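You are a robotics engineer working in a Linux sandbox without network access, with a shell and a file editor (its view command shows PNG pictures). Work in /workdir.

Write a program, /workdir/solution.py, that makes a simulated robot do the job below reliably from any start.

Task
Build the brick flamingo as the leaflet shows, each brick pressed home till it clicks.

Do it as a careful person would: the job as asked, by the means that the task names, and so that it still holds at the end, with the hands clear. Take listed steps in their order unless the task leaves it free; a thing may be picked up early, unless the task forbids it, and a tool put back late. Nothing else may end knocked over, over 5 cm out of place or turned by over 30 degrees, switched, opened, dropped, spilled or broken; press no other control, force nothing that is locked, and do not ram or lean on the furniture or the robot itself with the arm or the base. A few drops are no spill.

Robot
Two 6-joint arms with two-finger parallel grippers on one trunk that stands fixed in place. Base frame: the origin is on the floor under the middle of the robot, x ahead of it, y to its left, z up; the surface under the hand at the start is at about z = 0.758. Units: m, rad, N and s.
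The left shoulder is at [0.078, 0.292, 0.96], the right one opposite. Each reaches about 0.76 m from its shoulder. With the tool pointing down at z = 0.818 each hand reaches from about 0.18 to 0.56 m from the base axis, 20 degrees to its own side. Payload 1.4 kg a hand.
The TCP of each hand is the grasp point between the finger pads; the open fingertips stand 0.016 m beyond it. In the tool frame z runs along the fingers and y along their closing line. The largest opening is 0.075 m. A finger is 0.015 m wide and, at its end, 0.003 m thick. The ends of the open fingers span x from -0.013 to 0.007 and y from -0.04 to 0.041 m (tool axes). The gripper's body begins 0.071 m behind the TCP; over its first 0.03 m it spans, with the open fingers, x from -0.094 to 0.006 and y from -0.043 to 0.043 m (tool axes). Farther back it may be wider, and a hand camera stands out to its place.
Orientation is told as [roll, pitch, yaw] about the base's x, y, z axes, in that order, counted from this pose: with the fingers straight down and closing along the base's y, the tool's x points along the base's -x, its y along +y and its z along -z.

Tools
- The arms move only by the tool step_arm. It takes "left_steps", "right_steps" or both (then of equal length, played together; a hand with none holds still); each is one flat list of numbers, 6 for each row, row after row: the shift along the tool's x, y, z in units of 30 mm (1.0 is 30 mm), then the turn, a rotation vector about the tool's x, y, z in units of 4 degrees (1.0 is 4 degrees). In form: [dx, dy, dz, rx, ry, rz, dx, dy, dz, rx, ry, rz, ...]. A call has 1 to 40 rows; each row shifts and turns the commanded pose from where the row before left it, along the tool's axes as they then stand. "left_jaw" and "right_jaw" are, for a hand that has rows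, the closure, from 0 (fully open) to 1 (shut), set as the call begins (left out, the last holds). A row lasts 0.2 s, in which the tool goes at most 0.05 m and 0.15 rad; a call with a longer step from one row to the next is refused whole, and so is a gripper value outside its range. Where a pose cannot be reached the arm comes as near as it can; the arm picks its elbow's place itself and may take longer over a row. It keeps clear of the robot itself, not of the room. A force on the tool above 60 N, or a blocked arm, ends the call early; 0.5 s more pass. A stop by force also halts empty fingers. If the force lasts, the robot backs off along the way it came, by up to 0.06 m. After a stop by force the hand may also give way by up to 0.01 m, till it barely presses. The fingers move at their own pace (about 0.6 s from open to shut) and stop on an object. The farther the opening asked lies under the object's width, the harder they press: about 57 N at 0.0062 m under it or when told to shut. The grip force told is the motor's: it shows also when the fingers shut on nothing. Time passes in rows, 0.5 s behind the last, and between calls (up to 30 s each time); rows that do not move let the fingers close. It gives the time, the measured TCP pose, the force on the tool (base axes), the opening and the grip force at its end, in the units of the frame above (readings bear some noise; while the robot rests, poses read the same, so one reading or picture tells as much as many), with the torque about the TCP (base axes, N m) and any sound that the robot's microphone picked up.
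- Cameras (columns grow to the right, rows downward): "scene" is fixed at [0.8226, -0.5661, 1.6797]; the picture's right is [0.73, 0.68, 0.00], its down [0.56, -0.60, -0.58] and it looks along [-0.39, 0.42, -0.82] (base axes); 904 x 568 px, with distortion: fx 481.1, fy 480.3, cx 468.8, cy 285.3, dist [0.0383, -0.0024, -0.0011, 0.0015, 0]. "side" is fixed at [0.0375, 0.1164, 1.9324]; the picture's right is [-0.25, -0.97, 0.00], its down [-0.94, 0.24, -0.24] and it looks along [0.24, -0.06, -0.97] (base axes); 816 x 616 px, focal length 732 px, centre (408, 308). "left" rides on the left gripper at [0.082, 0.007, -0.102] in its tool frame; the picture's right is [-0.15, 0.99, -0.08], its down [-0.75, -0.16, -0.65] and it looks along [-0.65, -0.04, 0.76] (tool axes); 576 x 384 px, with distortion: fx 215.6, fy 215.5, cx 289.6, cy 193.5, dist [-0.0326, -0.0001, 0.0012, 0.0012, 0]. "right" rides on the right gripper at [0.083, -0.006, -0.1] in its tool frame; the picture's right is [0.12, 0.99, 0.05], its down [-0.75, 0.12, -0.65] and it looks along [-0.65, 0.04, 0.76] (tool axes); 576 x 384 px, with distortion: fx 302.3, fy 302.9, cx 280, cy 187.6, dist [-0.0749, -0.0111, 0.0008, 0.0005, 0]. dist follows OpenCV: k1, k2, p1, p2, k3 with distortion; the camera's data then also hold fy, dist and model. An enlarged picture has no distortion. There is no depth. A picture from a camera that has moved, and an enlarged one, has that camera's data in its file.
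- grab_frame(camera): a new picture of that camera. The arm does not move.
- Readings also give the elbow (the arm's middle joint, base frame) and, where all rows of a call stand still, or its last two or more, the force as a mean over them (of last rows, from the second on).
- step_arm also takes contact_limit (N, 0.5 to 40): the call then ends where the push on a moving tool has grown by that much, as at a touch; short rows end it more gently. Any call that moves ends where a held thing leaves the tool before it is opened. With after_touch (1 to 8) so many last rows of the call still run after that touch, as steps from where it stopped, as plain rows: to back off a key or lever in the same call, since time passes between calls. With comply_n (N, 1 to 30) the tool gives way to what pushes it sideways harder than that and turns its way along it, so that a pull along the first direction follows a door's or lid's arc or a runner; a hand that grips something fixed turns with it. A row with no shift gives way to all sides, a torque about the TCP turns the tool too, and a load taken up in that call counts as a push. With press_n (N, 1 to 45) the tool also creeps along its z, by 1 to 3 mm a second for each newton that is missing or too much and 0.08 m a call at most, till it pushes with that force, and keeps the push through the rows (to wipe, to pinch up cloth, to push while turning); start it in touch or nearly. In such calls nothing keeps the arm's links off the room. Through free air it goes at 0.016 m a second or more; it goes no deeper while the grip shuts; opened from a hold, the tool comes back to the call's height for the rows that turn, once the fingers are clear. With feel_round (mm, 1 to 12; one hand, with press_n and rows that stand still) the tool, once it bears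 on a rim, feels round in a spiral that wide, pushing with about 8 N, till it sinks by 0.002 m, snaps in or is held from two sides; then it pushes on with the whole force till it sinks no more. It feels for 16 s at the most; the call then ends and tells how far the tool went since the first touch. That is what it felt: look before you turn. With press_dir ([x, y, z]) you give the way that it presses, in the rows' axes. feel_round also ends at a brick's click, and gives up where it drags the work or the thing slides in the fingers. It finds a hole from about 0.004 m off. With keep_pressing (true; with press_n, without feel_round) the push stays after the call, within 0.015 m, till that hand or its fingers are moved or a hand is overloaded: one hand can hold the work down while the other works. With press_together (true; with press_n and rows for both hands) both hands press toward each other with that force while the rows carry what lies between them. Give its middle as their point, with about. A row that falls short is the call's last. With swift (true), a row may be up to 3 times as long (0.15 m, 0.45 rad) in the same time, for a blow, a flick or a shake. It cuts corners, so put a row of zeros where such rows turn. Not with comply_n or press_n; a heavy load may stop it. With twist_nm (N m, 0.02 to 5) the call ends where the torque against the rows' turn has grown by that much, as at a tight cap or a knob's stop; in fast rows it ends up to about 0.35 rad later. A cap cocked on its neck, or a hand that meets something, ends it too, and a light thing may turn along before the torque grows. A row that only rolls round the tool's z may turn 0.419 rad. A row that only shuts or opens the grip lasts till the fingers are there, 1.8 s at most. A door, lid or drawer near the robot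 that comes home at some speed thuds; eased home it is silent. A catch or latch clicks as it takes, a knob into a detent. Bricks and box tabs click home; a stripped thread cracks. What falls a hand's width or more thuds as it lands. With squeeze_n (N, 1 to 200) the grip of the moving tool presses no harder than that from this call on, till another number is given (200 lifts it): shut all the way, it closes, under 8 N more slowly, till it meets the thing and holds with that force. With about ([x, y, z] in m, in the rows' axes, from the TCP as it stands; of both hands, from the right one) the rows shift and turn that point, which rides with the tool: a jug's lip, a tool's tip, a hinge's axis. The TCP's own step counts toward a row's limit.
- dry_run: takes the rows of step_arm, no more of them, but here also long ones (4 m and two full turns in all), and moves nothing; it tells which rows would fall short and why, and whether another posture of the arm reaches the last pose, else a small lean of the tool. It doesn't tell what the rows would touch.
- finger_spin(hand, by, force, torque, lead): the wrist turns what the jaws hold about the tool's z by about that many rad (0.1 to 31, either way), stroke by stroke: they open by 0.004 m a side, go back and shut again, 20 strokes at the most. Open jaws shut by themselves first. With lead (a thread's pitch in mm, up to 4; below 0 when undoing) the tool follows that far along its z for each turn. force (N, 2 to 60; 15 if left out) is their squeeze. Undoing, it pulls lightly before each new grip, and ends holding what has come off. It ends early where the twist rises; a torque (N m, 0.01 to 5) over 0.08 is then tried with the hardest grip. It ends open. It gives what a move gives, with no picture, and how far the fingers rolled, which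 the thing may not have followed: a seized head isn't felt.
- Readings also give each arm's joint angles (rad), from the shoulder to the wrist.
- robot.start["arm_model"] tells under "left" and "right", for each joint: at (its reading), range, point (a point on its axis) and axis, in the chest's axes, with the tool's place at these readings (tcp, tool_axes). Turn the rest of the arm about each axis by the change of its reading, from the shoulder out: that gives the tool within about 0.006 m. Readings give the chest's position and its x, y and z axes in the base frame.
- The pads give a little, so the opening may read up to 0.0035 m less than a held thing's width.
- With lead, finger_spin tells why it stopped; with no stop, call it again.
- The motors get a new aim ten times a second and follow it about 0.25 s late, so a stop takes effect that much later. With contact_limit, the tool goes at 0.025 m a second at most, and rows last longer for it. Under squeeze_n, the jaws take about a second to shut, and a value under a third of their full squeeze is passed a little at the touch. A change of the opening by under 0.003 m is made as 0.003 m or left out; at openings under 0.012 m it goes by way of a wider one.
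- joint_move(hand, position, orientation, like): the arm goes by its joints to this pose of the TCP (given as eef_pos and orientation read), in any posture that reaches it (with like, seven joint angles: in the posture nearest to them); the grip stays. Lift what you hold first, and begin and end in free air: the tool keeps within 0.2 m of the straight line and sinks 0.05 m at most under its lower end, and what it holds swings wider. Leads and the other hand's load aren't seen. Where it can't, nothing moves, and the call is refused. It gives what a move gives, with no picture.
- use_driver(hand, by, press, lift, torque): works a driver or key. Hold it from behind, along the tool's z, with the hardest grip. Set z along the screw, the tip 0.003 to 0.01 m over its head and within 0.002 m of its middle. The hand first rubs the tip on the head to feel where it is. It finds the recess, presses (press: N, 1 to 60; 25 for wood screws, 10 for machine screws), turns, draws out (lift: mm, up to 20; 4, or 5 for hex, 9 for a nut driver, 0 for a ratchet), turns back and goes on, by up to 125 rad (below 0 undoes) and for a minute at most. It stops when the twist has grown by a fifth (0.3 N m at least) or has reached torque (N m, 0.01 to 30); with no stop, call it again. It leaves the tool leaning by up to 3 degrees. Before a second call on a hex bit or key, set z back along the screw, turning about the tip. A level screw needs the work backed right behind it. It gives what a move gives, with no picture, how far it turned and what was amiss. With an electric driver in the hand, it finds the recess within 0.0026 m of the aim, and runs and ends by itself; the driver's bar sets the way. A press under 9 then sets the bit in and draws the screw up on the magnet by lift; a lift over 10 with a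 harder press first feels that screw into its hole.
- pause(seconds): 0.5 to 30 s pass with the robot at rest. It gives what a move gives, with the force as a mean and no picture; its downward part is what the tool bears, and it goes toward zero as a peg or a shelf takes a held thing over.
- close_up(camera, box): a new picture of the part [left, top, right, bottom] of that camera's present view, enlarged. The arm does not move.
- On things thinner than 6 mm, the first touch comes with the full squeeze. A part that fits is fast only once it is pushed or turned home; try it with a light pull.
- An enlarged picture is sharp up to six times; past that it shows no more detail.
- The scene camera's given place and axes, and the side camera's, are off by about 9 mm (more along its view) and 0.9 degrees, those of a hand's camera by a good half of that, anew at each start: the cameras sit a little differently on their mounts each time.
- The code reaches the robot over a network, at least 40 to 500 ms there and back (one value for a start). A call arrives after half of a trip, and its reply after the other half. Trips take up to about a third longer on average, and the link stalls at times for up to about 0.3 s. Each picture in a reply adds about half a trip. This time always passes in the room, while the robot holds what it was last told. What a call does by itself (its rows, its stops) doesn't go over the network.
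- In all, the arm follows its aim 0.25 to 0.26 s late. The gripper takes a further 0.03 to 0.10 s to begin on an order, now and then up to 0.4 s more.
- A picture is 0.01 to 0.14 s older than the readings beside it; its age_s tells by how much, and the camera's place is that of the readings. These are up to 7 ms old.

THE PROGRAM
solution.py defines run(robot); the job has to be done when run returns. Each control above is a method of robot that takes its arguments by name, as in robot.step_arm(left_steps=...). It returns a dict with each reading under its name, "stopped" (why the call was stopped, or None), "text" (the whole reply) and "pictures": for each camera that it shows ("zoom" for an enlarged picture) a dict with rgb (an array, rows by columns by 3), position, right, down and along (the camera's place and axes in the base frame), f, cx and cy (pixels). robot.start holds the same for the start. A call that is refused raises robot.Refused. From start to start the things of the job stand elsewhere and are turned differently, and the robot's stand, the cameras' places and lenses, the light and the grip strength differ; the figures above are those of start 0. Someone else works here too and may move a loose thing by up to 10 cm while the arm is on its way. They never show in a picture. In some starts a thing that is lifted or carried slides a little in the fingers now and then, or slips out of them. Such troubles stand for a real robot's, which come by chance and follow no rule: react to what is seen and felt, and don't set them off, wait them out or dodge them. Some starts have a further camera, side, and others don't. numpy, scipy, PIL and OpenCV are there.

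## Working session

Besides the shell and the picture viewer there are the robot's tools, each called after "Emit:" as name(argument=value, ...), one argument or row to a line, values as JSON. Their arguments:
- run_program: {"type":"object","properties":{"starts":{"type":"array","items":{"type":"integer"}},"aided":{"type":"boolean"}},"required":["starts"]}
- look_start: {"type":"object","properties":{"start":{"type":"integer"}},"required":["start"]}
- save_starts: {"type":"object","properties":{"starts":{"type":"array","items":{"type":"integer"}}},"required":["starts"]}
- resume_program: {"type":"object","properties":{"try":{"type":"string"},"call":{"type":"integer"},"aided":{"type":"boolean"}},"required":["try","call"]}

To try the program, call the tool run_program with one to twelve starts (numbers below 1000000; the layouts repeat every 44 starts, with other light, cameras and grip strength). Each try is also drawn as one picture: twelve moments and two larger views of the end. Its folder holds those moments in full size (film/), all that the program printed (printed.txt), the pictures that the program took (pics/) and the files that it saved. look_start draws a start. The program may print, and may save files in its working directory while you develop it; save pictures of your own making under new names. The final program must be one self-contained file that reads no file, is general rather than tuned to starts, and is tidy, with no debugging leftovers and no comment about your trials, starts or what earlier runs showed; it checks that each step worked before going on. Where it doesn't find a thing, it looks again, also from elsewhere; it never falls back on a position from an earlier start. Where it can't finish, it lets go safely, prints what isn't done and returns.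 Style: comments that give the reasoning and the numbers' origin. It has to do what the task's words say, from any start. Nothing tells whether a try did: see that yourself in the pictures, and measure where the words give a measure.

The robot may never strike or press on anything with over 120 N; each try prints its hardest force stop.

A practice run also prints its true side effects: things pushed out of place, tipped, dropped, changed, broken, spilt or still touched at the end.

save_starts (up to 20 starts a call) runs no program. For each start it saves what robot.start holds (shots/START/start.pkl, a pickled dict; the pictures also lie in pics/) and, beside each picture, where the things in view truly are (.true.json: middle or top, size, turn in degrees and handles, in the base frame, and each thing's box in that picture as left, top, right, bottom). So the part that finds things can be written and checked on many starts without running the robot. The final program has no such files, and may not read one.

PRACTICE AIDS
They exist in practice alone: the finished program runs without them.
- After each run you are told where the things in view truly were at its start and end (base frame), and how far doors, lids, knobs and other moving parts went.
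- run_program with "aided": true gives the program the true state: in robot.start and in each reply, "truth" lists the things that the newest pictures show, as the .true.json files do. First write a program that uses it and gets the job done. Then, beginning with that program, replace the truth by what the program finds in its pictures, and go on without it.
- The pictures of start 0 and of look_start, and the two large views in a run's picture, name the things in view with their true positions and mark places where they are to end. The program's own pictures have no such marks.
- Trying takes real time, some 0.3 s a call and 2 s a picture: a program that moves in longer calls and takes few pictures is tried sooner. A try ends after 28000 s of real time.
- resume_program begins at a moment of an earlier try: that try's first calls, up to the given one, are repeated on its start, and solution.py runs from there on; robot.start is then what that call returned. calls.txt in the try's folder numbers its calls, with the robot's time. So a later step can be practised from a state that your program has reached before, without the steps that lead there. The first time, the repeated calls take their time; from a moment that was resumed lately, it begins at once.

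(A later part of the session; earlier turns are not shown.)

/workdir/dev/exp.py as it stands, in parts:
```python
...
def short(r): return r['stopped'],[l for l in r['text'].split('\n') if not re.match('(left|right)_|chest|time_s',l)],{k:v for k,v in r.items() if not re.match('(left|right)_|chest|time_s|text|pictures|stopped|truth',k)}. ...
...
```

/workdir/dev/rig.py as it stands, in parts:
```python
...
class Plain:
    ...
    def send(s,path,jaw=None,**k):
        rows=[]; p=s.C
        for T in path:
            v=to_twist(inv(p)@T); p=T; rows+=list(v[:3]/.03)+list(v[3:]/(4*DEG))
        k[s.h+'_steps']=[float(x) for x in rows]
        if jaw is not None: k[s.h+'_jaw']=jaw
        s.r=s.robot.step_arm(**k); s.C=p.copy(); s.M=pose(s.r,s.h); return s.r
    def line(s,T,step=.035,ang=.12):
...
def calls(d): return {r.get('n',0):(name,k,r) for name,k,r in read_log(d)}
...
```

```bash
        # Pass the neighbour in the same layer at a distance.
        last = bench.built[-1][1]
        away = 4 * MM * np.sign((slot - last)[0, 3]) * (abs((slot - last)[2, 3]) < MM) * EX

        def goal(move):
            T = bench.plate @ shift(*move) @ slot @ inv(brick.pose)
            if arm.ease(T) < 0:
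                raise Interrupted("the brick's place is out of reach with this grip")
            return T

        self.travel(arm, goal(away + LIFT * EZ))
        self.check_hold(arm)
        self.measure(arm, slot, 7 * MM)
        arm.glide(goal(away + LIFT * EZ), goal(away + HOP * EZ), goal(HOP * EZ), step=8 * MM)
        trim, forces = np.zeros(3), iter((26, 40, 48, 48, 52))
        for _ in range(12):
            self.measure(arm, slot, 5 * MM)
            seat = apply(bench.plate, seat_of(step))
            self.land(arm, goal(trim + 3 * MM * EZ), seat, 3 * MM)
            trace("   land", trim[:2] / MM, (arm.joints - arm.kin.inverse(goal(trim + 3 * MM * EZ))) * 1000, arm.heard)  # DEV
            clicked = "click" in arm.heard
            off = self.measure(arm, slot, 5 * MM)
            if off_by(brick.shape, off)[0] < CATCH + 0.5 * MM or clicked:
                for force in itertools.islice(forces, 2):
                    home = arm.kin.inverse(shift(z=-off[2, 3]) @ arm.pose) - arm.offsets
                    push = arm.bearing(arm.pose, seat)
                    arm.send([home + force * push] * 2 + [home + TOUCH * push], 6 * MM)
                    trace("   press", force, arm.heard)  # DEV
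                    clicked |= "click" in arm.heard
                    off = self.measure(arm, slot, 6 * MM)
                    if clicked and off_by(brick.shape, off)[1] < 1.5 * MM:
                        keep("home", n=arm.robot.n)  # DEV
                        self.release(arm, arm.read, 5 * MM if brick.shape is GREEN_PLATE else 2 * FINGER_ROOM)
                        bench.built = FLAMINGO[:step + 1]
                        arm.glide(self.above(arm, arm.pose, LIFT), step=8 * MM)
                        return
                    if off_by(brick.shape, off)[0] > 2 * CATCH:
                        break
            trim -= 0.6 * slot[:3, :3] @ off[:3, 3] * [1, 1, 0]
            arm.glide(shift(z=HOP - 3 * MM) @ arm.pose, goal(trim + HOP * EZ), step=6 * MM)
        raise Interrupted(f"the {brick.shape.name} did not go onto its studs")

    def deliver(self, arm, route=None):
        """Take the held brick to the model, or to a spot from which it can go on."""
        bench, brick = self.bench, arm.held
        route = route or Route(bench, self.arms, brick)
        grips = Grips(brick.shape, [inv(brick.pose)])
        fitting = route.fitting(arm, grips)[:, 0]
        stopping = route.stopping(arm, grips)[:, 0] if fitting.min() > REGRIP + 2 else np.zeros(0)
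        trace("deliver", fitting, stopping.min(initial=np.inf))  # DEV
        if stopping.min(initial=np.inf) + 1 < fitting.min():
            self.put_down(arm, route.spots[stopping.argmin()])
        elif np.isfinite(fitting.min()):
            planned = bench.plate
            if not self.check_build(arm):
                self.find_build()
            if off_by(BASE, inv(planned) @ bench.plate)[0] > 15 * MM:
                raise Interrupted("the model has moved")
            self.attach(arm, FLAMINGO[route.step][1] @ brick.shape.turns[fitting.argmin()])
        else:
            raise GiveUp(f"there is no way to go on with the {brick.shape.name}")

    def advance(self):
        """Do the next thing that brings the next brick nearer to its place."""
        bench = self.bench
        if self.active and self.active.held:
            self.check_hold(self.active)
            return self.deliver(self.active)
        shape = FLAMINGO[len(bench.built)][0]
        self.search([shape], self.last_seen)
        self.last_seen = None
        options = []
        for brick in sorted((brick for brick in bench.loose if brick.shape is shape),
                            key=lambda brick: norm((brick.pose - bench.plate)[:3, 3])):
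            route = Route(bench, self.arms, brick)
            options.append((*route.first_grip(brick), brick, route))
            if options[-1][0] < REGRIP + 1:
                break
        if not options:
            raise GiveUp(f"no {shape.name} was found")
        cost, arm, index, brick, route = min(options, key=lambda option: option[0])
        trace("plan", [option[0] for option in options])  # DEV
        if not np.isfinite(cost):
            raise GiveUp(f"the {shape.name} cannot be brought to its place")
        self.pick(arm, brick, index)
        return self.deliver(arm, route)

    def recover(self):
        """After a step that went wrong, get the hand clear and its state known."""
        arm = self.active
        if arm is None:
            return
        if arm.held and arm.gap < 8 * MM:
            arm.held, self.last_seen = None, arm.pose[:3, 3]
        if not arm.held:
            arm.send([arm.read] * 2, 10 * MM, gap=max(arm.gap + 6 * MM, 20 * MM))
        arm.glide(self.above(arm, arm.pose, LIFT))
        if arm.adrift:
            arm.anchor()

    def choose_facing(self):
        """The bare plate looks the same turned round, so the flamingo may face either way."""
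        bench = self.bench
        costs = [[min(fitting_cost(arm, GRIPS[FLAMINGO[step][0]], step, plate).min() for arm in self.arms)
                  for step in range(1, len(FLAMINGO))] for plate in bench.plate @ BASE.turns]
        trace("facing", np.array(costs[0]), np.array(costs[1]))  # DEV
        bench.plate = (bench.plate @ BASE.turns)[np.minimum(costs, 50).sum(1).argmin()]

    def build(self):
        bench = self.bench
        while len(bench.built) < len(FLAMINGO):
            done = len(bench.built)
            for _ in range(5):
                checkpoint(self)  # DEV
                try:
                    self.advance()
                except Interrupted as why:
                    trace("INTERRUPTED", why)  # DEV
                    self.recover()
                if len(bench.built) > done:
                    trace("BUILT", done)  # DEV
                    break
            else:
                raise GiveUp("too many attempts failed")


def run(robot):
    builder = Builder(robot)
    builder.last_seen = None
    try:
        builder.survey()
        builder.choose_facing()
        builder.build()
    except GiveUp as why:
        print("Not done:", why)
    if builder.active:
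        builder.park(builder.active)
E
sed -i 's/^from devtools import trace, keep  # DEV/from devtools import trace, keep, mmdeg, checkpoint  # DEV/; s/^import cv2$/import itertools\n\nimport cv2/' src/a_geom.py
cat >> dev/devtools.py <<'E'
def mmdeg(T):
    return np.r_[T[:3,3]*1000,np.degrees(cv2.Rodrigues(T[:3,:3])[0].ravel())]
import zlib, io, sys
class P(pickle.Pickler):
    def persistent_id(s,o):
        if o is S.robot: return 'robot'
        if type(o).__name__=='Shape': return o.name
class U(pickle.Unpickler):
    def persistent_load(s,k):
        import b_shapes
        return S.robot if k=='robot' else {x.name:x for x in b_shapes.SHAPES}[k]
def checkpoint(job):
    if S.robot is None: return
    b=io.BytesIO(); P(b).dump(job.__dict__); keep('state',n=S.robot.n,blob=zlib.compress(b.getvalue(),1)); trace('-- state, built',len(job.bench.built)-1,'t',time.time()-S.t0,'cpu',time.process_time())
def restore(run,n,cls):
    from rig import notes
    blob=[k['blob'] for k in notes(run,'state') if k['n']==n or n is None][-1]
    job=cls.__new__(cls); job.__dict__.update(U(io.BytesIO(blob)).load()); return job
E
python3 - <<'E'
s=open('/workdir/dev/rig.py').read()
s=s.replace("s.f=open('log.pkl','wb'); s.n=0","s.f=open('log.pkl','wb'); s.g=open('notes.pkl','wb'); s.n=0")
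s=s.replace("def note(s,tag,data): pickle.dump(('note',tag,data),s.f); s.f.flush()","def note(s,tag,data): pickle.dump((tag,data),s.g); s.g.flush()")
s=s.replace("pickle.dump((name,k,r),s.f); s.f.flush(); return r","pickle.dump((name,k,dict(r,pictures={c:dict(p,rgb=None,png=cv2.imencode('.jpg',np.asarray(p['rgb'])[...,::-1],[cv2.IMWRITE_JPEG_QUALITY,98,cv2.IMWRITE_JPEG_SAMPLING_FACTOR,cv2.IMWRITE_JPEG_SAMPLING_FACTOR_444])[1]) for c,p in (r.get('pictures') or {}).items()},n=s.n)),s.f); s.f.flush(); return r")
s+='''
def notes(d,tag):
    with open(f'/workdir/runs/{d}/notes.pkl','rb') as f:
        while True:
            try: t,k=pickle.load(f)
            except EOFError: return
            if t==tag: yield k
def calls(d): return {r.get('n',0):(name,k,r) for name,k,r in read_log(d)}
def zoom(C,n):
    p=C[n][2]['pictures']['zoom']; return dict(p,rgb=cv2.imdecode(p['png'],1)[...,::-1])
'''
open('/workdir/dev/rig.py','w').write(s)
E
cat > dev/use.sh <<'E'
#!/bin/bash
# use.sh            -> solution.py runs the dev program from the start
# use.sh RUN CALL   -> solution.py resumes from the state kept at that call
cd /workdir
if [ -z "$1" ]; then B="    M.run(robot)"; else B="    robot.n=$2; M.finish(devtools.restore('$1',$2,M.Builder))"; fi
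cat > solution.py <<X
import os; os.environ['OMP_NUM_THREADS']=os.environ['OPENBLAS_NUM_THREADS']='1'
import sys; sys.path.insert(0,'/workdir/dev')
from rig import Log
import devtools, cv2, $(ls src/[a-z]_*.py | tail -1 | xargs basename | sed s/.py//) as M
cv2.setNumThreads(1)
def run(robot):
    robot=devtools.S.robot=Log(robot)
$B
X
E
chmod +x dev/use.sh; dev/use.sh; python3 -c "
import solution, time
from solution import M
print({s.name:len(g.frames) for s,g in M.GRIPS.items()}); print([M.seat_of(i)*1000 for i in range(1,16)])"; df -h /workdir | tail -1
```

```text
{'green 2x2 plate': 44, 'orange round brick': 792, 'pink 2x6 brick': 462, 'pink 2x4 brick': 396, 'pink 2x3 brick': 264, 'pink round brick': 792, 'pink 2x2 plate': 44, 'white slope': 66, 'red slope': 66, 'black slope': 66, 'white 1x2 brick': 132}
[array([-64. , -32. ,   6.4]), array([-16. ,   0. ,   6.4]), array([32. ,  0. ,  6.4]), array([-16. ,   0. ,  25.6]), array([32. ,  0. , 25.6]), array([ 8. ,  0. , 44.8]), array([-32.,   0.,  64.]), array([16.,  0., 64.]), array([32. ,  0. , 83.2]), array([ 0. ,  0. , 83.2]), array([ 32. ,   0. , 102.4]), array([ 32. ,   0. , 121.6]), array([ 24. ,   0. , 140.8]), array([ 48. ,   0. , 140.8]), array([ 32.,   0., 160.])]
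/dev/vda        252G  2.8G   79G   4% /
```

Emit:
run_program(
  starts=[9],
)

```text
start 9: the program ran to its end; ended at 354 s after 250 calls; force stops 0; side effects: flamingo is still touched; picture: runs/017_start9/film.png
truly, at the start (base frame, m): light blue base plate middle [0.412, 0.054, 0.767], turned -94.0 degrees; light green two-by-two building plate middle [0.375, 0.296, 0.772], turned 152.0 degrees; orange round brick middle [0.329, 0.317, 0.778], turned -146.0 degrees; orange round brick middle [0.238, 0.269, 0.773], turned 121.0 degrees; orange round brick middle [0.281, -0.427, 0.773], turned 144.0 degrees; orange round brick middle [0.481, -0.064, 0.773], turned -72.0 degrees; pink two-by-six brick middle [0.451, 0.268, 0.778], turned 105.0 degrees; pink two-by-four brick middle [0.462, -0.314, 0.778], turned 180.0 degrees; white two-by-two sloped brick middle [0.532, 0.346, 0.773], turned -149.0 degrees; pink round brick middle [0.241, 0.473, 0.773], turned -93.0 degrees; red two-by-two sloped brick middle [0.386, -0.234, 0.778], turned -90.0 degrees; pink round brick middle [0.463, -0.138, 0.778], turned 24.0 degrees; pink two-by-three brick middle [0.32, -0.062, 0.773], turned -2.0 degrees; white one-by-two brick middle [0.357, 0.227, 0.778], turned 79.0 degrees; black two-by-two sloped brick middle [0.259, 0.083, 0.773], turned 175.0 degrees; pink two-by-two building plate middle [0.262, -0.006, 0.767], turned 39.0 degrees
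truly, at the end (base frame, m): light blue base plate middle [0.201, 0.386, 0.998], turned 39.0 degrees; light green two-by-two building plate middle [0.23, 0.449, 1.014], turned 129.0 degrees; orange round brick middle [0.329, 0.316, 0.778], turned -146.0 degrees; orange round brick middle [0.238, 0.269, 0.773], turned 121.0 degrees; orange round brick middle [0.281, -0.427, 0.773], turned 144.0 degrees; orange round brick middle [0.481, -0.064, 0.773], turned -72.0 degrees; pink two-by-six brick middle [0.451, 0.268, 0.778], turned 105.0 degrees; pink two-by-four brick middle [0.462, -0.314, 0.778], turned 180.0 degrees; white two-by-two sloped brick middle [0.532, 0.346, 0.773], turned -149.0 degrees; pink round brick middle [0.241, 0.473, 0.773], turned -93.0 degrees; red two-by-two sloped brick middle [0.386, -0.234, 0.778], turned -90.0 degrees; pink round brick middle [0.463, -0.138, 0.778], turned 24.0 degrees; pink two-by-three brick middle [0.32, -0.062, 0.773], turned -2.0 degrees; white one-by-two brick middle [0.357, 0.227, 0.778], turned 79.0 degrees; black two-by-two sloped brick middle [0.259, 0.083, 0.773], turned 175.0 degrees; pink two-by-two building plate middle [0.262, -0.006, 0.767], turned 39.0 degrees
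Not done: the base plate was not found
```

```bash
cd /workdir && wc runs/017_start9/out.txt; head -c 7000 runs/017_start9/out.txt
```

```text
 133 1376 7877 runs/017_start9/out.txt
#2 left fingers 1.13 [0.18 -1.69 -3.34 -0.06 -0.30 0.44]
#4 right fingers 1.15 [-1.51 -0.97 -0.88 -0.09 0.10 0.37]
#6    build ((0.955 1.06) (0.511 0.928) (0.53 0.939))
#9    build ((0.846 1.14))
#11    build ((0.821 1.01))
#13    build ((0.916 1.08))
#15    build ((0.842 1.04))
#17    build ((0.967 1.05))
#19    build ((0.887 1.13))
#22    build ((0.789 0.99))
#24    build ((0.943 1.02))
#26    build ((0.906 0.944))
#28    build ((0.978 1.13) (0.256 0.473) (0.285 0.507) (0.324 0.705) (0.978 1.13))
#30    build ((0.851 1.1))
#32    build ((1.02 1.16))
#32 calibrated [1.24 3.29 1.33 1.79 0.73 1.21 0.84 1.11 2.86 3.30 1.90 1.42] [412 51 759] 85.9 ([-1.18 0.30 0.19 -0.84 1.89 -1.06] [0.42 0.39 0.29 0.10 -2.84 3.10])
#75    new orange round brick [276 -435 758] -127 0
#77    new red slope [386 -243 761] -90.9 0
#79    new pink 2x4 brick [461 -321 761] -0.171 0
#81    new pink round brick [463 -144 761] -66.4 0
#83    new orange round brick [480 -68 756] -72 0
#85    new pink 2x3 brick [315 -67 758] -2.34 0
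#85    new pink 2x2 plate [258 -11 758] -51.2 0
#88    new black slope [255 84 759] 174 0
#90    new green 2x2 plate [374 297 761] -119 0
#90    new orange round brick [328 318 763] -57 0
#90    new white 1x2 brick [354 227 764] -11.2 0
#94    new orange round brick [236 270 758] -150 0
#98    new white slope [534 345 755] -149 0
#100    new pink round brick [241 476 760] -93.2 0
#117    new pink 2x6 brick [452 267 761] -75.3 0
#117 search done, missing ()
#117 facing [0.48 0.23 0.21 0.24 0.21 0.27 0.54 0.30 0.29 0.54 0.34 0.58 0.77 0.96 0.85] [0.18 0.21 0.25 0.22 0.25 0.29 0.43 0.36 0.36 0.56 0.46 0.88 0.92 1.48 1.35]
#117 -- state, built 0 t 126 cpu 19.9
#117 search done, missing ()
#117 plan (1.29)
#117 pick left green 2x2 plate [374 297 761] lean 0 pad [0.00 0.00 9.50] [0.10 0.52 0.47 -0.98 -0.00 0.97]
#119    again green 2x2 plate 0.929 True [2.24 -0.29 1.06] 0.974 ((green 2x2 plate 213)) 212
#121    down 0.884 [-0.59 -0.06 -0.97] [-0.62 0.23 2.99]
#122    settled [-0.85 -0.27 0.48]
#125    hold 0.777 1
#125    held [-1.26 0.58 -0.62 0.24 0.51 0.06] 30.8
#125 deliver [0.92 inf inf inf] inf
#127    build ((0.982 1.08))
#127 attach left green 2x2 plate [-0.76 1.21 -0.85 -0.36 0.01 -0.89]
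#129    hold 0.843 1
#130    measure 0.886 0.892 off [3.53 -2.15 31 -0.34 -1.08 0.25] slip [0.17 0.21 -0.22] place [-1.87 3.42 0.83 -0.34] F -0.5
#132    measure 0.873 0.899 off [2.54 3.68 6.48 0.92 -0.70 -0.79] slip [0.32 0.36 -0.15] place [-0.34 -0.37 0.35 -0.03] F -0.2
#133    land [0.00 0.00] [-0.18 -9.45 19 -8.88 -0.42 2.85] 
#134    measure 0.838 0.899 off [0.81 1.26 3.70 -0.15 -0.41 0.11] slip [-0.03 -0.04 -0.03] place [0.04 0.22 -0.89 0.12] F 4.3
#135    press 26 
#136    measure 0.83 0.906 off [0.73 1.20 3.50 -0.41 0.20 0.29] slip [-0.07 -0.10 0.19] place [0.89 -0.81 0.11 0.11] F 4
#138    press 40 
#139    measure 0.838 0.901 off [0.84 1.28 3.57 -0.15 0.53 0.05] slip [0.13 0.18 -0.10] place [-0.40 0.31 0.01 -0.02] F 5
#141    measure 0.868 0.867 off [0.01 -1.96 14 -0.34 0.37 0.62] slip [-0.01 0.00 0.11] place [0.29 1.69 0.67 -0.45] F 0.4
#142    land [-0.50 -0.77] [-1.75 -3.86 4.82 -13 2.88 -2.31] 
#143    measure 0.847 0.899 off [-1.99 -2.83 3.85 -0.67 -0.13 -0.14] slip [-0.05 -0.06 -0.04] place [-0.48 0.12 -0.38 -0.19] F 3.3
#145    measure 0.832 0.899 off [2.11 2.84 7.09 -0.41 -0.69 0.45] slip [-0.00 0.02 -0.03] place [0.40 -0.50 1.34 0.22] F 0
#146    land [0.69 0.93] [2.08 -6.61 16 -8.28 -4.58 -4.48] 
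#147    measure 0.851 0.905 off [-0.31 1.90 3.80 0.45 -0.25 -0.72] slip [0.07 0.08 0.00] place [2.00 -0.10 -1.49 0.16] F 2.1
#149    measure 0.808 0.9 off [1.85 2.22 7.88 -0.02 -0.66 0.38] slip [-0.03 -0.07 0.01] place [0.55 -0.98 1.52 0.01] F -1.4
#150    land [0.87 -0.21] [1.07 -8.60 18 -18 -5.18 -6.36] 
#151    measure 0.836 0.908 off [0.57 -1.94 3.73 -0.29 0.17 -0.27] slip [-0.07 -0.06 0.03] place [-0.58 1.14 -1.49 -0.20] F 3.4
#153    measure 0.862 0.889 off [3.76 2.36 8.16 0.64 -0.36 -0.01] slip [-0.04 -0.04 0.05] place [-1.20 0.80 1.19 -0.13] F -0.5
#154    land [0.53 0.95] [-0.65 -9.29 22 -5.93 2.67 0.74] 
#155    measure 0.823 0.903 off [3.12 3.04 3.86 -0.80 -0.84 0.66] slip [0.08 0.10 -0.13] place [-0.35 0.10 -1.36 -0.01] F 6.1
#157    measure 0.87 0.884 off [-3.15 -0.96 14 0.34 -0.05 -0.66] slip [0.03 0.02 -0.03] place [2.61 0.08 0.46 -0.05] F -0.7
#158    land [-1.34 -0.87] [-0.03 -20 37 -24 -1.28 1.92] 
#159    measure 0.859 0.89 off [-1.65 0.40 3.60 -0.09 -0.13 -0.08] slip [-0.08 -0.08 -0.08] place [0.67 -0.19 -0.15 0.12] F 4.2
#161    press 48 
#162    measure 0.814 0.899 off [-0.70 0.23 0.16 -0.37 -2.09 -0.36] slip [0.09 0.14 -2.61] place [-1.21 0.95 0.10 0.55] F 1.4
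#164    press 48 
#165    measure 0.834 0.912 off [-0.65 0.23 0.30 -0.38 -1.60 -0.51] slip [-0.01 -0.03 0.01] place [-0.54 0.34 -0.16 -0.11] F 2.2
#167    measure 0.833 0.893 off [-0.77 0.30 0.08 -0.16 -1.72 -0.54] slip [-0.05 -0.06 0.04] place [1.45 0.59 7.57 0.67] F -1.5
#168    land [-0.95 -1.01] [1.55 -1.06 29 -19 -9.62 0.31] 
#169    measure 0.822 0.898 off [-0.69 0.21 0.29 -0.16 -0.90 -0.54] slip [0.09 0.13 0.33] place [1.47 2.32 -3.95 0.57] F 0.2
#171    press 52 
#172    measure 0.813 0.9 off [-0.96 0.24 -0.08 0.54 0.48 -0.32] slip [-0.18 -0.20 -0.06] place [0.25 2.13 -3.13 -0.21] F 3.2
#174    measure 0.811 0.89 off [-0.95 0.33 -0.01 0.93 0.30 -0.49] slip [-0.03 -0.04 -0.08] place [0.38 -0.84 11 0.21] F -1.4
#175    land [-0.38 -1.16] [1.08 6.08 18 -14 -2.21 3.13] 
#176    measure 0.843 0.887 off [-0.89 0.33 0.02 1.13 0.08 -0.49] slip [0.09 0.10 -0.17] place [2.62 0.84 -4.06 0.74] F 0.7
#178    measure 0.826 0.897 off [-1.04 0.35 -0.14 0.99 0.14 -0.38] slip [-0.14 -0.14 0.09] place [2.15 -0.83 8.61 0.52] F -0.8
#179    land [0.15 -1.36] [1.84 7.36 20 -16 -2.40 1.54] 
#180    measure 0.803 0.889 off [-0.92 0.23 -0.00 0.65 0.15 -0.26] slip [0.12 0.09 0.02] place [3.82 0.72 -5.14 0.58] F 0.4
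#182    measure 0.804 0.888 off [-1.03 0.29 -0.13 0.76 0.11 -0.15] slip [-0.09 -0.09 -0.03] place [2.19 -0.73 8.69 0.17] F -0.5
#183    land [0.71 -1.50] [0.23 -0.09 19 -15 -0.69 -4.09] 
#184    measure 0.804 0.878 off [-0.99 0.14 -0.10 0.34 0.09 0.13] slip [0.03 0.03 -0.03] place [3.08 -0.43 -1.42 -0.06] F -0.9
#186    measure 0.823 0.88 off [-1.16 0.22 -0.30 0.57 0.19 0.08] slip [-0.13 -0.12 0.12] place [2.88 -0.58 9.55 -0.32] F -2.3
#187    land [1.30 -1.58] [1.96 -3.12 31 -19 -3.88 -4.54] 
#188    measure 0.806 0.878 off [-1.03 0.17 -0.13 0.40 0.21 0.00] slip [0.12 0.11 0.05] place [5.42 1.21 -2.94 -0.21] F -0.9
#190    measure 0.807 0.872 off [-1.05 0.22 -0.16 0.64 0.16 -0.10] slip [-0.02 -0.01 -0.06] place [3.74 -1.85 10 0.12] F 0.3
#191    land [1.92 -1.69] [1.90 -3.33 13 -10 -2.55 -0.50] 
#192    measure 0.81 0.875 off [-1.06 0.24 -0.16 0.67 0.13 -0.07] slip [-0.02 0.02 0.01] place [3.83 -1.58 1.53 0.21] F -1
#193 INTERRUPTED the green 2x2 plate did not go onto its studs
#194 -- state, built 0 t 313 cpu 26
#195    hold 0.832 1
#195 deliver [0.44 0.51 inf inf] inf
#197    build ()
#198    buil
```

```bash
cd /workdir
python3 - <<'E'
import sys; sys.path.insert(0,'dev')
from exp import *
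C=calls('017_start9')
for n,(name,k,r) in C.items():
    if name=='step_arm' and len(short(r)[1])>1: print(n,short(r)[1],repr(r.get('heard')))
print(C[161][2]['text'])
print(len(C[161][1]['left_steps'])/6)
E
sed -n 158,166p runs/017_start9/calls.txt | cut -c1-200; grep -n "kinetic\|static" /tmp/*.py | head; ls runs/005_start0 runs/012_start9 runs/013_start9 runs/014_start9 | head -40 | tr '\n' ' '
```

```text
time_s: 214.2
left_eef_pos: [0.4341, -0.0053, 0.7852]
left_orientation: [-0.007, -0.04, -1.609]
left_wrist_force: [-2.5, 1.0, 1.4]
left_ft_torque: [-0.08, 0.02, 0.01]
left_finger_gap: 0.0308
left_gripper_force: 54.0
left_joint angles: [0.742, 1.122, 0.0, 0.876, 1.122, 1.536, -0.867]
left_elbow: [0.2499, 0.126, 1.074]
right_eef_pos: [0.2282, -0.4432, 1.0254]
right_orientation: [-0.002, -0.159, -0.7]
right_wrist_force: [2.3, -1.0, 0.9]
right_ft_torque: [-0.03, -0.05, -0.01]
right_finger_gap: 0.0749
right_gripper_force: 0.1
right_joint angles: [-0.703, -0.157, 0.0, 1.773, 1.367, 1.573, -0.003]
right_elbow: [0.0439, -0.2859, 1.221]
left joints allow a turn about the tool's z of: [1.047, -2.967]
chest position: [0.0, 0.0001, 0.96]
chest axes: [[1.0, 0.0, 0.0], [0.0, 1.0, 0.0], [0.0, 0.0, 1.0]]
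19.0
158 201.1 s step_arm
159 201.1 s close_up
160 209.9 s step_arm
161 214.2 s step_arm
162 214.3 s close_up
163 223.1 s step_arm
164 227.4 s step_arm
165 227.5 s close_up
166 229.7 s step_arm
runs/005_start0: calls.txt film film.png pics printed.txt solution.py  runs/012_start9: calls.txt film film.png log.pkl o001_f.jpg o002_f.jpg o003_f.jpg o004_f.jpg o005_f.jpg o006_f.jpg o007_f.jpg o008_f.jpg o009_before.jpg o010_felt.jpg out.txt pics printed.txt solution.py  runs/013_start9: calls.txt film film.png log.pkl out.txt pics printed.txt solution.py  runs/014_start9: calls.txt 
```

```bash
cd /workdir && wc -l src/*.py dev/*.py && cat dev/use.sh && ls runs
```

```text
   176 src/a_geom.py
   221 src/b_shapes.py
   198 src/c_fit.py
   202 src/d_find.py
   183 src/e_arm.py
    33 src/f_calib.py
   164 src/g_bench.py
   232 src/h_plan.py
   196 src/i_look.py
   281 src/j_build.py
    36 dev/devtools.py
    94 dev/exp.py
     8 dev/mapview.py
    20 dev/montage.py
    56 dev/rig.py
     9 dev/shots.py
    25 dev/viz.py
  2134 total
#!/bin/bash
# use.sh            -> solution.py runs the dev program from the start
# use.sh RUN CALL   -> solution.py resumes from the state kept at that call
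cd /workdir
if [ -z "$1" ]; then B="    M.run(robot)"; else B="    robot.n=$2; M.finish(devtools.restore('$1',$2,M.Builder))"; fi
cat > solution.py <<X
import os; os.environ['OMP_NUM_THREADS']=os.environ['OPENBLAS_NUM_THREADS']='1'
import sys; sys.path.insert(0,'/workdir/dev')
from rig import Log
import devtools, cv2, $(ls src/[a-z]_*.py | tail -1 | xargs basename | sed s/.py//) as M
cv2.setNumThreads(1)
def run(robot):
    robot=devtools.S.robot=Log(robot)
$B
X
002_start0
005_start0
006_start0
006_start11
006_start9
007_start25
007_start9
008_start11
008_start9
009_start15
009_start24
009_start6
009_start8
010_start9
011_start9
012_start9
013_start9
014_start9
015_start9
016_start24
016_start32
016_start4
017_start9
```

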